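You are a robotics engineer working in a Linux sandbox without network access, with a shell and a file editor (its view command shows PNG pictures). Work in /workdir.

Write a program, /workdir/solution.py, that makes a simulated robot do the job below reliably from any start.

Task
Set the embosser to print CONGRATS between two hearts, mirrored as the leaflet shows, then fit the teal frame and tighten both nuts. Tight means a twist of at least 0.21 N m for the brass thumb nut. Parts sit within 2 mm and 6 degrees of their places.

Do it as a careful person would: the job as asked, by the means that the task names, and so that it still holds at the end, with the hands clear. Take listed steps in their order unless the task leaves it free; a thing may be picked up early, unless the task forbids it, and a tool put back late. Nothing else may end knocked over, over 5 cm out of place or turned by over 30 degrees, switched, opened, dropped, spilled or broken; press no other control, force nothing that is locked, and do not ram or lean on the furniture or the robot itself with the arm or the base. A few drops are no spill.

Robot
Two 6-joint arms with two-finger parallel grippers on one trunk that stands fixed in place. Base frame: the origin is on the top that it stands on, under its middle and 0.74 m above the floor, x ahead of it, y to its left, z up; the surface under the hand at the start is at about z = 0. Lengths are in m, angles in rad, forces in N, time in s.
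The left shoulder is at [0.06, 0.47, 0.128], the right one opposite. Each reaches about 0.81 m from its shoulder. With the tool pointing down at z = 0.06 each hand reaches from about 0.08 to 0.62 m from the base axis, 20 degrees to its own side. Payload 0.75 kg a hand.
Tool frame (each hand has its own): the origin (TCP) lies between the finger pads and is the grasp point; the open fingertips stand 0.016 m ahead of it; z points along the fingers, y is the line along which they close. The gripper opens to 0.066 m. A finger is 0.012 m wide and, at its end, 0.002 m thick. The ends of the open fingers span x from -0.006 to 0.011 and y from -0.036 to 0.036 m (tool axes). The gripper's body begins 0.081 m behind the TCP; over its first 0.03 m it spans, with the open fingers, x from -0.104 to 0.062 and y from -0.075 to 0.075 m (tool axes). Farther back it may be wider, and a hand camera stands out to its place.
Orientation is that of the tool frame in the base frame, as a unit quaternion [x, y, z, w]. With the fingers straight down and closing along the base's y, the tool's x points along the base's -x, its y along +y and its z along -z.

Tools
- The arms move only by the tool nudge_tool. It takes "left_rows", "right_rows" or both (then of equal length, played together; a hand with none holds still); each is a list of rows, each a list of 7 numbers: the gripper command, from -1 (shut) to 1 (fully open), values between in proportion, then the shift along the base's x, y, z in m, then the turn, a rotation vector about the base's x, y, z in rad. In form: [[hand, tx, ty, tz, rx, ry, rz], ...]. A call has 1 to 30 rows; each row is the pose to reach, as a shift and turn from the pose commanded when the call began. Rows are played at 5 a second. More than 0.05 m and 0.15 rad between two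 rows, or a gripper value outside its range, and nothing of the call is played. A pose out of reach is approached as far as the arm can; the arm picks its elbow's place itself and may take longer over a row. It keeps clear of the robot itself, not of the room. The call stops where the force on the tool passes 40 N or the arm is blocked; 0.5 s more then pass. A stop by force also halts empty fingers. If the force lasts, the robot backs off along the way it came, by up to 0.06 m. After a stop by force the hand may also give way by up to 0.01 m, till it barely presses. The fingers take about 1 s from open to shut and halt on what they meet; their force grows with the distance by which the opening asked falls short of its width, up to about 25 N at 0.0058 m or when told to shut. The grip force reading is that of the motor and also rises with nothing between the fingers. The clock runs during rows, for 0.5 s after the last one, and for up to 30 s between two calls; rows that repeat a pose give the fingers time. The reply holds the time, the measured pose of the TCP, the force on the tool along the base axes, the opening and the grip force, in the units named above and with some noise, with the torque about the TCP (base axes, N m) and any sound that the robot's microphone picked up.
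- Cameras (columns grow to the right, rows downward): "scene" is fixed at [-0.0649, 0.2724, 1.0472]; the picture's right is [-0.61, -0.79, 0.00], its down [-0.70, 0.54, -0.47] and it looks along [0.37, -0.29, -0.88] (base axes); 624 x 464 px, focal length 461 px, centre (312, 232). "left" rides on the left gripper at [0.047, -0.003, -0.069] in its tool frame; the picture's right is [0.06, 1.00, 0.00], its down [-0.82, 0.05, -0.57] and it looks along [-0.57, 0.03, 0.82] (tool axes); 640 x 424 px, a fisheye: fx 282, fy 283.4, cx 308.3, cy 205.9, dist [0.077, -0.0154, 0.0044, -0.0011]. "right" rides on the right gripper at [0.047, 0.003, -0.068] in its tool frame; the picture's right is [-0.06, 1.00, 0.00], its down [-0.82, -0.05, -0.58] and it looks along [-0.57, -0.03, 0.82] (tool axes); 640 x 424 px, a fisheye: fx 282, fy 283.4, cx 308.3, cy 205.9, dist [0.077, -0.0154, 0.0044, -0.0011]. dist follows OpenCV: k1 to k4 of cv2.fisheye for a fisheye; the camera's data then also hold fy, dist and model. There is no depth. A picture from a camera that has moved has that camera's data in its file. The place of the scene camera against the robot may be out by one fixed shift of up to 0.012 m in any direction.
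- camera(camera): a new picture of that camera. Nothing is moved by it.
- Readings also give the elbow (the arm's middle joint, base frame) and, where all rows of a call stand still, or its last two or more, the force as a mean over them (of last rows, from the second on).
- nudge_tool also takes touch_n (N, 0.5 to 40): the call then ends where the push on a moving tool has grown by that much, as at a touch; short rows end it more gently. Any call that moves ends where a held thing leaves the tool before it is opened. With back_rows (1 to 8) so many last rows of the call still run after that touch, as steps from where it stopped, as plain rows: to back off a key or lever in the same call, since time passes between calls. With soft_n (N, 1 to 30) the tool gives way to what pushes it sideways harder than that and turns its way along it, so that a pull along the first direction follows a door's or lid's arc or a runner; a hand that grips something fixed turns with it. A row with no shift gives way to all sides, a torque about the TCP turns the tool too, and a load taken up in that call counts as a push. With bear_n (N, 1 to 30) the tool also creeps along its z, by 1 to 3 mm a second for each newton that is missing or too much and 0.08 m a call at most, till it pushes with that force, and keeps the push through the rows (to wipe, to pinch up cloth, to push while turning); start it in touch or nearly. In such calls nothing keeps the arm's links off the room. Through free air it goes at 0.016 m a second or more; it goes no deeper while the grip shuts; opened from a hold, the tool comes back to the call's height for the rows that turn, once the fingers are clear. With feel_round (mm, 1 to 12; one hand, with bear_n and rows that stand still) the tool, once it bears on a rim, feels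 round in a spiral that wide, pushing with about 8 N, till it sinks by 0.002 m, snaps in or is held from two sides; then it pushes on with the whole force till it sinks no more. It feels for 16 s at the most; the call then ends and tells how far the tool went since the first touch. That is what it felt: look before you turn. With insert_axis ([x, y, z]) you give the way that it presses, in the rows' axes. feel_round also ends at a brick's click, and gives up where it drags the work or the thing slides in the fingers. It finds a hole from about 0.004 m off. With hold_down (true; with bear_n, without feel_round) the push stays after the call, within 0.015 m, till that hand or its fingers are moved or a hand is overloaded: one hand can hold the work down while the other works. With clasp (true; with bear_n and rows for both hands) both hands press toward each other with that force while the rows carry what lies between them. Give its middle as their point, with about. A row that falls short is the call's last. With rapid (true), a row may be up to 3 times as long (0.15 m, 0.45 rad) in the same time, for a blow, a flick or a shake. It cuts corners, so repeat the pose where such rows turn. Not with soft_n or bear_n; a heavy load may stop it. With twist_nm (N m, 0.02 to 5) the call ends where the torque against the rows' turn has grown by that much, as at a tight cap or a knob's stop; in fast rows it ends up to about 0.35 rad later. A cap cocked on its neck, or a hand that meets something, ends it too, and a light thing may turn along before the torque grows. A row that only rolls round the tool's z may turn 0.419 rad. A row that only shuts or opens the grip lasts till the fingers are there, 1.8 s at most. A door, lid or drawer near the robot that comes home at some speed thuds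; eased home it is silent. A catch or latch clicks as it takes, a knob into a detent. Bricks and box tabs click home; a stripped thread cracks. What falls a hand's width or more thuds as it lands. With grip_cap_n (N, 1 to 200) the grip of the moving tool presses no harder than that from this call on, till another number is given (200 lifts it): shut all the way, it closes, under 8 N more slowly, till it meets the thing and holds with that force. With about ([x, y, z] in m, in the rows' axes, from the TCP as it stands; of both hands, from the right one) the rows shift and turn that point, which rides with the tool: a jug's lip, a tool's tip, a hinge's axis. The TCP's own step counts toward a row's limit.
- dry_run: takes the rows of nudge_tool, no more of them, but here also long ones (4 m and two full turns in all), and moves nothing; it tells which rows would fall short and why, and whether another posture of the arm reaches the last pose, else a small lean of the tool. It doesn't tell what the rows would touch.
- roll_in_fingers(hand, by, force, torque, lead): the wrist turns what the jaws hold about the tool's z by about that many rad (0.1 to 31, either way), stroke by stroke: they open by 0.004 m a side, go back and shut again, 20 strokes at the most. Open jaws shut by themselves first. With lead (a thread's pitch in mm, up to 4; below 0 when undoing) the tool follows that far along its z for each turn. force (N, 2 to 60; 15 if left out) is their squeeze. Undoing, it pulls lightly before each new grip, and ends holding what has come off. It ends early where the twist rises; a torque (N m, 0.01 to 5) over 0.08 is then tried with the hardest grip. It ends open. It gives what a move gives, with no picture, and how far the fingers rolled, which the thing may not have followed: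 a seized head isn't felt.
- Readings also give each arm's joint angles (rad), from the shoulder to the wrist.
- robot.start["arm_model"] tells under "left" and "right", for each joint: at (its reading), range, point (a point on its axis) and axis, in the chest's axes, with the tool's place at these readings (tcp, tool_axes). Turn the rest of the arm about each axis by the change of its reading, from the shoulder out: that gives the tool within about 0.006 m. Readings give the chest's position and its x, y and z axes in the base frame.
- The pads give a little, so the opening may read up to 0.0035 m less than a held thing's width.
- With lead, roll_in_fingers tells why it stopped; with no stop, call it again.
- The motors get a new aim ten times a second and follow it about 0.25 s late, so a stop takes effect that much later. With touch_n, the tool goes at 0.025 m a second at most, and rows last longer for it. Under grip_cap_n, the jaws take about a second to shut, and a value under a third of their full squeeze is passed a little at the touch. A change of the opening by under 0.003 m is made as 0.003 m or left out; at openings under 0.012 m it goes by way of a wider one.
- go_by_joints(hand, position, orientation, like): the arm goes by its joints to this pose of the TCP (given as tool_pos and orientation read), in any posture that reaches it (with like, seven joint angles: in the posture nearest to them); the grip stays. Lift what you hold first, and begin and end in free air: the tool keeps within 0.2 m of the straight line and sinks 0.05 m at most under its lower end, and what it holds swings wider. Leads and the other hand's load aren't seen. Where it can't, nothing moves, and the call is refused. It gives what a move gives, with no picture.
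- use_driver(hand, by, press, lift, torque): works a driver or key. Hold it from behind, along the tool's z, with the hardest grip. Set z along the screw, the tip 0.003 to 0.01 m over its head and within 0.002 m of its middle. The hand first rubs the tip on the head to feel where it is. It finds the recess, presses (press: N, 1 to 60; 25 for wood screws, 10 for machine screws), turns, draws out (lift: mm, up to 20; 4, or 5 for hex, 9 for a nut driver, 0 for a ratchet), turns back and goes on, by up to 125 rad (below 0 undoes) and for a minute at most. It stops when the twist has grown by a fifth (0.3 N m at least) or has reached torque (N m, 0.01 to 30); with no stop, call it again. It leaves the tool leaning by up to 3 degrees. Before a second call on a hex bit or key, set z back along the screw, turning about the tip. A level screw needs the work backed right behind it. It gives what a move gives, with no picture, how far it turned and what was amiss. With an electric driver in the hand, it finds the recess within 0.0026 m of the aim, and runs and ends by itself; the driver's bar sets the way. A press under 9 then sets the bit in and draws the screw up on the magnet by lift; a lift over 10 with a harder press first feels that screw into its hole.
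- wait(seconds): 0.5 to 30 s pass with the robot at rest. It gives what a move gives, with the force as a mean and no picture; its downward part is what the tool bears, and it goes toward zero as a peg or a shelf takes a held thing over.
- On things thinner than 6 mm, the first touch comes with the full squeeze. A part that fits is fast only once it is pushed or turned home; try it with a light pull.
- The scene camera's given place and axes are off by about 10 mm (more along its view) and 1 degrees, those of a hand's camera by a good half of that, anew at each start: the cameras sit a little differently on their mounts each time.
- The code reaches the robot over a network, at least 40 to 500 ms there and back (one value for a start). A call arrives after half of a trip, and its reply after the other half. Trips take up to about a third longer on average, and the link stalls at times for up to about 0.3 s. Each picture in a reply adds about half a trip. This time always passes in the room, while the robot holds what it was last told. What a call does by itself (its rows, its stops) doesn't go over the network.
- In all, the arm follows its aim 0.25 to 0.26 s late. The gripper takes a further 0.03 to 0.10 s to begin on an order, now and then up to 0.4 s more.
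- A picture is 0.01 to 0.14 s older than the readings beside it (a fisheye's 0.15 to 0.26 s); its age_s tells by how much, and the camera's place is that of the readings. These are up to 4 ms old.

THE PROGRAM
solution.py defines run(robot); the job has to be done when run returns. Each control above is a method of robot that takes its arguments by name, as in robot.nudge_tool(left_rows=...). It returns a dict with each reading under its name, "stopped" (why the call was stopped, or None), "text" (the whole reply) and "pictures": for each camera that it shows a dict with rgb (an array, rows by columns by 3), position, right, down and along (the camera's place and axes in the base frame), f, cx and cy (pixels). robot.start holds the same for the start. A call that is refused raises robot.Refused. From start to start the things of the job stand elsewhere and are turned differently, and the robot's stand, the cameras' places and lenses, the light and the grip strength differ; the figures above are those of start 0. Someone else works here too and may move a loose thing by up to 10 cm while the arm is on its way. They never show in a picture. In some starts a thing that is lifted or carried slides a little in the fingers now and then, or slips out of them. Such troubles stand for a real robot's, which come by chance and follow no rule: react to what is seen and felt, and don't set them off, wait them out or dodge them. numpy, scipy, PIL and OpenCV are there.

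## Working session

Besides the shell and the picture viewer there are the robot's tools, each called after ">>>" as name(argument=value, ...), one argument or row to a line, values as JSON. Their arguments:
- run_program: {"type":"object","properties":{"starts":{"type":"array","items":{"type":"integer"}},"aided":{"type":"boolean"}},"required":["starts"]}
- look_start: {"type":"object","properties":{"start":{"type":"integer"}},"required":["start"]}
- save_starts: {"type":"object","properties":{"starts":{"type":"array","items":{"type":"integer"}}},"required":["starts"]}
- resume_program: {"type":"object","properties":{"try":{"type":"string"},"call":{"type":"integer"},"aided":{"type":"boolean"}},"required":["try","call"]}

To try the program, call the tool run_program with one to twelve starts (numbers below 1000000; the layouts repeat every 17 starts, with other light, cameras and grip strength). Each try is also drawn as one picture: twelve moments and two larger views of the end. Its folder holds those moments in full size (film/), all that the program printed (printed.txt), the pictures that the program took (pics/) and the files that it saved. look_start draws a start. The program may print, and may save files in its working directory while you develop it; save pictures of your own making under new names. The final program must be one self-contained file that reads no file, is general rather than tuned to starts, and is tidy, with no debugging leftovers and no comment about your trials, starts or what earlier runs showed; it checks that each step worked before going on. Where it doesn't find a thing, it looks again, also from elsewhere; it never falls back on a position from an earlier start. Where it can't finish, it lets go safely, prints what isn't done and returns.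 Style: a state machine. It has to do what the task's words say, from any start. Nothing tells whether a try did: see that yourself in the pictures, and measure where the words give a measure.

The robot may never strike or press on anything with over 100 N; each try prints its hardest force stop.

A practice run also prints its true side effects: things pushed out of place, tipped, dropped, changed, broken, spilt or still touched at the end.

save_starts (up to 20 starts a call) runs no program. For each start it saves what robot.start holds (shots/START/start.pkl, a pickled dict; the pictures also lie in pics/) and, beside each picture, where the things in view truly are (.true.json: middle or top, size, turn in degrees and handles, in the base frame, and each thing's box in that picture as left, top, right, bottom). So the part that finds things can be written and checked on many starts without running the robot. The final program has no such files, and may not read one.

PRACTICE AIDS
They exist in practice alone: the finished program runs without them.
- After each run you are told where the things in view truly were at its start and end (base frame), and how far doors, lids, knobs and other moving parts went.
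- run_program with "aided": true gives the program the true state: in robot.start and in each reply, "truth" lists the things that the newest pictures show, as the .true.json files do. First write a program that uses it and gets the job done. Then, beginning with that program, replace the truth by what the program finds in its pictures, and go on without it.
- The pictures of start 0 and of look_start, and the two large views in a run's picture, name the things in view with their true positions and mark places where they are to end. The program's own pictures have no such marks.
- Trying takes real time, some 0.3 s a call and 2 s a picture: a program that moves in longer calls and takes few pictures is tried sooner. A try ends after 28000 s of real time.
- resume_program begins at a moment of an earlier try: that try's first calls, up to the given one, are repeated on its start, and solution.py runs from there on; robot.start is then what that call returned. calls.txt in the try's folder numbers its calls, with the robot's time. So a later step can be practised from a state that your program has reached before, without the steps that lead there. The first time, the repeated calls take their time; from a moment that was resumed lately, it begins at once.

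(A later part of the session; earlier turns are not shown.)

>>> run_program(
  starts=[212,216,217,219,222,226],
  aided=false,
)

```text
start 212: the program ran to its end; ended at 1287 s after 608 calls; force stops 0; side effects: none; picture: runs/051_start212/film.png
truly, at the start (base frame, m): embosser rail middle [0.307, -0.14, 0.021], turned -88.0 degrees; heart tile middle [0.085, -0.124, 0.013], turned -25.0 degrees; letter c tile middle [0.204, -0.154, 0.013], turned 103.0 degrees; letter o tile middle [0.07, -0.281, 0.013], turned -179.0 degrees; letter n tile middle [0.128, -0.136, 0.013], turned 175.0 degrees; letter g tile middle [0.164, 0.099, 0.013], turned 20.0 degrees; letter r tile middle [0.238, -0.262, 0.013], turned -174.0 degrees; letter a tile middle [0.211, -0.112, 0.013], turned 109.0 degrees; letter t tile middle [0.23, -0.445, 0.013], turned 157.0 degrees; letter s tile middle [0.252, 0.063, 0.013], turned 31.0 degrees; heart tile middle [0.145, -0.081, 0.013], turned 58.0 degrees; clamp frame middle [0.394, -0.143, 0.005], turned -92.0 degrees; brass thumb nut middle [0.323, 0.095, 0.009], turned 88.0 degrees; brass thumb nut middle [0.415, -0.404, 0.009], turned 68.0 degrees; letter p tile middle [0.343, -0.35, 0.013], turned -97.0 degrees; spacer sleeve middle [0.379, 0.234, 0.066], turned -90.0 degrees
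truly, at the end (base frame, m): embosser rail middle [0.306, -0.141, 0.021], turned -88.0 degrees; heart tile middle [0.304, -0.047, 0.027], turned -88.0 degrees; letter c tile middle [0.308, -0.214, 0.027], turned -89.0 degrees; letter o tile middle [0.308, -0.194, 0.027], turned 91.0 degrees; letter n tile middle [0.307, -0.173, 0.027], turned 91.0 degrees; letter g tile middle [0.306, -0.152, 0.027], turned -88.0 degrees; letter r tile middle [0.306, -0.131, 0.027], turned -88.0 degrees; letter a tile middle [0.306, -0.109, 0.027], turned -88.0 degrees; letter t tile middle [0.305, -0.089, 0.027], turned -88.0 degrees; letter s tile middle [0.304, -0.068, 0.027], turned 92.0 degrees; heart tile middle [0.309, -0.236, 0.027], turned -88.0 degrees; clamp frame middle [0.306, -0.14, 0.025], turned -88.0 degrees; brass thumb nut middle [0.302, 0.002, 0.039], turned 23.0 degrees; brass thumb nut middle [0.31, -0.284, 0.039], turned -114.0 degrees; hand wheel middle [0.403, 0.475, 0.014], turned 90.0 degrees; drive roller middle [0.379, 0.296, 0.068], turned -90.0 degrees
truly, parts that move: pink fudge box inner wall turns from 90 (shut) to 0 (open) degrees: -0 at the start, -0 to -0 on the way, -0 at the end
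the right nut holds a twist of 0.28 N m
the left nut holds a twist of 0.28 N m
the job is done

start 216: the program ran to its end; ended at 1365 s after 583 calls; force stops 0; side effects: none; picture: runs/051_start216/film.png
truly, at the start (base frame, m): embosser rail middle [0.364, -0.134, 0.021], turned -88.0 degrees; heart tile middle [0.26, -0.012, 0.013], turned 3.0 degrees; letter c tile middle [0.175, -0.258, 0.013], turned 53.0 degrees; letter o tile middle [0.555, -0.422, 0.013], turned 34.0 degrees; letter n tile middle [0.374, 0.08, 0.013], turned 173.0 degrees; letter g tile middle [0.189, -0.122, 0.013], turned 48.0 degrees; letter r tile middle [0.266, -0.43, 0.013], turned 4.0 degrees; letter a tile middle [0.269, -0.334, 0.013], turned -88.0 degrees; letter t tile middle [0.501, -0.475, 0.013], turned -98.0 degrees; letter s tile middle [0.271, 0.053, 0.013], turned -75.0 degrees; heart tile middle [0.134, -0.084, 0.013], turned 167.0 degrees; clamp frame middle [0.443, -0.145, 0.005], turned -90.0 degrees; brass thumb nut middle [0.441, 0.108, 0.009], turned 105.0 degrees; brass thumb nut middle [0.336, -0.405, 0.009], turned -100.0 degrees; spacer sleeve middle [0.429, 0.234, 0.066], turned -90.0 degrees; letter p tile middle [0.393, -0.35, 0.013], turned -97.0 degrees
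truly, at the end (base frame, m): embosser rail middle [0.354, -0.13, 0.021], turned -87.0 degrees; heart tile middle [0.359, -0.224, 0.027], turned -87.0 degrees; letter c tile middle [0.358, -0.203, 0.027], turned -87.0 degrees; letter o tile middle [0.357, -0.182, 0.027], turned 93.0 degrees; letter n tile middle [0.356, -0.161, 0.027], turned 92.0 degrees; letter g tile middle [0.355, -0.14, 0.027], turned -87.0 degrees; letter r tile middle [0.353, -0.119, 0.027], turned -86.0 degrees; letter a tile middle [0.352, -0.098, 0.027], turned -87.0 degrees; letter t tile middle [0.351, -0.078, 0.027], turned -87.0 degrees; letter s tile middle [0.35, -0.057, 0.027], turned -87.0 degrees; heart tile middle [0.349, -0.035, 0.027], turned -87.0 degrees; clamp frame middle [0.354, -0.129, 0.025], turned -87.0 degrees; brass thumb nut middle [0.347, 0.013, 0.039], turned 102.0 degrees; brass thumb nut middle [0.362, -0.273, 0.039], turned 77.0 degrees; steel thumb nut middle [0.283, 0.335, 0.009], turned 90.0 degrees; letter p tile middle [0.393, -0.35, 0.013], turned -97.0 degrees
truly, parts that move: pink fudge box inner wall turns from 90 (shut) to 0 (open) degrees: -0 at the start, -0 to -0 on the way, -0 at the end; pink fudge box wall top turns from 90 (shut) to 0 (open) degrees: -0 at the start, -0 to -0 on the way, -0 at the end; pink fudge box left front ear turns from 90 (shut) to 0 (open) degrees: -0 at the start, -0 to -0 on the way, -0 at the end
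the right nut holds a twist of 0.28 N m
the left nut holds a twist of 0.28 N m
the job is done

start 217: the program ran to its end; ended at 1363 s after 624 calls; force stops 0; side effects: none; picture: runs/051_start217/film.png
truly, at the start (base frame, m): embosser rail middle [0.322, -0.154, 0.021], turned -92.0 degrees; heart tile middle [0.323, 0.053, 0.013], turned -108.0 degrees; letter c tile middle [0.025, -0.094, 0.013], turned 75.0 degrees; letter o tile middle [0.361, -0.503, 0.013], turned 84.0 degrees; letter n tile middle [0.244, 0.07, 0.013], turned -114.0 degrees; letter g tile middle [0.202, -0.225, 0.013], turned 70.0 degrees; letter r tile middle [0.2, -0.447, 0.013], turned -161.0 degrees; letter a tile middle [0.385, -0.439, 0.013], turned -107.0 degrees; letter t tile middle [0.25, -0.216, 0.013], turned 76.0 degrees; letter s tile middle [0.233, -0.073, 0.013], turned 91.0 degrees; heart tile middle [0.161, -0.158, 0.013], turned 40.0 degrees; clamp frame middle [0.393, -0.145, 0.005], turned -90.0 degrees; brass thumb nut middle [0.464, 0.12, 0.009], turned 7.0 degrees; brass thumb nut middle [0.411, -0.361, 0.009], turned 76.0 degrees; paper crimper leaflet middle [0.539, 0.475, 0.133], turned -90.0 degrees; hand wheel middle [0.403, 0.475, 0.014], turned 90.0 degrees
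truly, at the end (base frame, m): embosser rail middle [0.313, -0.147, 0.021], turned -90.0 degrees; heart tile middle [0.313, -0.053, 0.027], turned -90.0 degrees; letter c tile middle [0.313, -0.221, 0.027], turned -90.0 degrees; letter o tile middle [0.314, -0.2, 0.027], turned 90.0 degrees; letter n tile middle [0.313, -0.179, 0.027], turned 90.0 degrees; letter g tile middle [0.314, -0.158, 0.027], turned -90.0 degrees; letter r tile middle [0.313, -0.137, 0.027], turned -90.0 degrees; letter a tile middle [0.313, -0.116, 0.027], turned -90.0 degrees; letter t tile middle [0.313, -0.095, 0.027], turned -90.0 degrees; letter s tile middle [0.313, -0.074, 0.027], turned 90.0 degrees; heart tile middle [0.313, -0.242, 0.027], turned -90.0 degrees; clamp frame middle [0.313, -0.147, 0.025], turned 90.0 degrees; brass thumb nut middle [0.313, -0.004, 0.039], turned -114.0 degrees; brass thumb nut middle [0.314, -0.29, 0.039], turned -112.0 degrees; hand wheel middle [0.403, 0.475, 0.014], turned 90.0 degrees; drive roller middle [0.379, 0.296, 0.068], turned -90.0 degrees
truly, parts that move: pink fudge box inner wall turns from 90 (shut) to 0 (open) degrees: -0 at the start, -0 to -0 on the way, -0 at the end
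the right nut holds a twist of 0.28 N m
the left nut holds a twist of 0.28 N m
the job is done

start 219: the program ran to its end; ended at 1621 s after 660 calls; force stops 0; side effects: none; picture: runs/051_start219/film.png
truly, at the start (base frame, m): embosser rail middle [0.301, -0.256, 0.021], turned -85.0 degrees; heart tile middle [0.258, 0.138, 0.013], turned -81.0 degrees; letter c tile middle [0.256, 0.019, 0.013], turned 59.0 degrees; letter o tile middle [0.191, -0.317, 0.013], turned 135.0 degrees; letter n tile middle [0.106, -0.188, 0.013], turned -40.0 degrees; letter g tile middle [0.082, -0.312, 0.013], turned 160.0 degrees; letter r tile middle [0.188, -0.221, 0.013], turned 6.0 degrees; letter a tile middle [0.316, -0.526, 0.013], turned 85.0 degrees; letter t tile middle [0.252, -0.526, 0.013], turned -31.0 degrees; letter s tile middle [0.159, -0.159, 0.013], turned 10.0 degrees; heart tile middle [0.208, -0.074, 0.013], turned 141.0 degrees; clamp frame middle [0.399, -0.279, 0.005], turned -90.0 degrees; brass thumb nut middle [0.346, 0.039, 0.009], turned 71.0 degrees; brass thumb nut middle [0.469, -0.502, 0.009], turned -147.0 degrees; idle roller middle [0.379, 0.554, 0.061], turned -90.0 degrees; paper crimper leaflet middle [0.539, 0.375, 0.133], turned -90.0 degrees
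truly, at the end (base frame, m): embosser rail middle [0.295, -0.258, 0.021], turned -84.0 degrees; heart tile middle [0.285, -0.164, 0.027], turned -84.0 degrees; letter c tile middle [0.302, -0.33, 0.027], turned -84.0 degrees; letter o tile middle [0.3, -0.309, 0.027], turned 96.0 degrees; letter n tile middle [0.298, -0.289, 0.027], turned -85.0 degrees; letter g tile middle [0.296, -0.268, 0.027], turned -84.0 degrees; letter r tile middle [0.294, -0.247, 0.027], turned -84.0 degrees; letter a tile middle [0.292, -0.226, 0.027], turned -84.0 degrees; letter t tile middle [0.289, -0.205, 0.027], turned -84.0 degrees; letter s tile middle [0.287, -0.184, 0.027], turned -84.0 degrees; heart tile middle [0.305, -0.351, 0.027], turned -84.0 degrees; clamp frame middle [0.295, -0.257, 0.025], turned -84.0 degrees; brass thumb nut middle [0.28, -0.115, 0.039], turned 16.0 degrees; brass thumb nut middle [0.309, -0.4, 0.039], turned -24.0 degrees; idle roller middle [0.379, 0.554, 0.061], turned -90.0 degrees; brass bush middle [0.317, 0.554, 0.027], turned -90.0 degrees
the right nut holds a twist of 0.22 N m
the left nut holds a twist of 0.26 N m
the job is done

start 222: the program ran to its end; ended at 1299 s after 579 calls; force stops 0; side effects: none; picture: runs/051_start222/film.png
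truly, at the start (base frame, m): embosser rail middle [0.301, -0.098, 0.021], turned -95.0 degrees; heart tile middle [0.181, 0.106, 0.013], turned 96.0 degrees; letter c tile middle [0.134, -0.292, 0.013], turned 25.0 degrees; letter o tile middle [0.195, -0.187, 0.013], turned -36.0 degrees; letter n tile middle [0.202, -0.02, 0.013], turned -112.0 degrees; letter g tile middle [0.16, 0.062, 0.013], turned -6.0 degrees; letter r tile middle [0.431, -0.468, 0.013], turned 11.0 degrees; letter a tile middle [0.161, -0.139, 0.013], turned -134.0 degrees; letter t tile middle [0.377, -0.477, 0.013], turned 66.0 degrees; letter s tile middle [0.174, -0.093, 0.013], turned -167.0 degrees; heart tile middle [0.27, 0.139, 0.013], turned 31.0 degrees; clamp frame middle [0.387, -0.123, 0.005], turned -88.0 degrees; brass thumb nut middle [0.398, 0.092, 0.009], turned 82.0 degrees; brass thumb nut middle [0.405, -0.379, 0.009], turned -153.0 degrees; paper crimper leaflet middle [0.539, 0.475, 0.133], turned -90.0 degrees; hand wheel middle [0.403, 0.475, 0.014], turned 90.0 degrees
truly, at the end (base frame, m): embosser rail middle [0.299, -0.098, 0.021], turned -95.0 degrees; heart tile middle [0.291, -0.192, 0.027], turned -95.0 degrees; letter c tile middle [0.293, -0.171, 0.027], turned -95.0 degrees; letter o tile middle [0.295, -0.15, 0.027], turned -95.0 degrees; letter n tile middle [0.296, -0.129, 0.027], turned 85.0 degrees; letter g tile middle [0.298, -0.108, 0.027], turned -95.0 degrees; letter r tile middle [0.3, -0.088, 0.027], turned -95.0 degrees; letter a tile middle [0.301, -0.067, 0.027], turned -95.0 degrees; letter t tile middle [0.303, -0.045, 0.027], turned -95.0 degrees; letter s tile middle [0.305, -0.025, 0.027], turned 85.0 degrees; heart tile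 middle [0.306, -0.003, 0.027], turned -95.0 degrees; clamp frame middle [0.299, -0.097, 0.025], turned -95.0 degrees; brass thumb nut middle [0.311, 0.045, 0.039], turned 13.0 degrees; brass thumb nut middle [0.287, -0.24, 0.039], turned -39.0 degrees; hand wheel middle [0.403, 0.475, 0.014], turned 90.0 degrees; bearing plate middle [0.193, 0.475, 0.005], turned -90.0 degrees
truly, parts that move: pink fudge box inner wall turns from 90 (shut) to 0 (open) degrees: -0 at the start, -0 to -0 on the way, -0 at the end; pink fudge box left front ear turns from 90 (shut) to 0 (open) degrees: -0 at the start, -0 to -0 on the way, -0 at the end
the right nut holds a twist of 0.28 N m
the left nut holds a twist of 0.28 N m
the job is done

start 226: the program ran to its end; ended at 1415 s after 614 calls; force stops 0; side effects: none; picture: runs/051_start226/film.png
truly, at the start (base frame, m): embosser rail middle [0.344, -0.213, 0.021], turned 92.0 degrees; heart tile middle [0.138, -0.164, 0.013], turned -142.0 degrees; letter c tile middle [0.303, -0.426, 0.013], turned 82.0 degrees; letter o tile middle [0.25, -0.557, 0.013], turned -41.0 degrees; letter n tile middle [0.253, -0.168, 0.013], turned -50.0 degrees; letter g tile middle [0.226, 0.041, 0.013], turned -110.0 degrees; letter r tile middle [0.198, -0.265, 0.013], turned -140.0 degrees; letter a tile middle [0.277, -0.089, 0.013], turned 146.0 degrees; letter t tile middle [0.32, -0.502, 0.013], turned -87.0 degrees; letter s tile middle [0.153, -0.106, 0.013], turned 108.0 degrees; heart tile middle [0.34, -0.002, 0.013], turned 93.0 degrees; clamp frame middle [0.455, -0.178, 0.005], turned -91.0 degrees; brass thumb nut middle [0.491, 0.113, 0.009], turned -20.0 degrees; brass thumb nut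 middle [0.467, -0.391, 0.009], turned 103.0 degrees; idle roller middle [0.429, 0.604, 0.061], turned -90.0 degrees; hand wheel middle [0.453, 0.425, 0.014], turned 90.0 degrees
truly, at the end (base frame, m): embosser rail middle [0.342, -0.213, 0.021], turned 92.0 degrees; heart tile middle [0.339, -0.119, 0.027], turned -88.0 degrees; letter c tile middle [0.345, -0.286, 0.027], turned -88.0 degrees; letter o tile middle [0.344, -0.266, 0.027], turned -88.0 degrees; letter n tile middle [0.343, -0.245, 0.027], turned -88.0 degrees; letter g tile middle [0.342, -0.224, 0.027], turned -88.0 degrees; letter r tile middle [0.341, -0.202, 0.027], turned -88.0 degrees; letter a tile middle [0.341, -0.181, 0.027], turned -88.0 degrees; letter t tile middle [0.34, -0.161, 0.027], turned -88.0 degrees; letter s tile middle [0.339, -0.14, 0.027], turned 92.0 degrees; heart tile middle [0.346, -0.307, 0.027], turned -88.0 degrees; clamp frame middle [0.341, -0.213, 0.025], turned -88.0 degrees; brass thumb nut middle [0.337, -0.07, 0.039], turned 160.0 degrees; brass thumb nut middle [0.348, -0.356, 0.039], turned -73.0 degrees; steel thumb nut middle [0.283, 0.565, 0.009], turned 90.0 degrees; bearing plate middle [0.243, 0.425, 0.005], turned -90.0 degrees
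truly, parts that move: pink fudge box inner wall turns from 90 (shut) to 0 (open) degrees: -0 at the start, -0 to -0 on the way, -0 at the end; pink fudge box wall top turns from 90 (shut) to 0 (open) degrees: -0 at the start, -0 to -0 on the way, -0 at the end
the right nut holds a twist of 0.28 N m
the left nut holds a twist of 0.26 N m
the job is done
```

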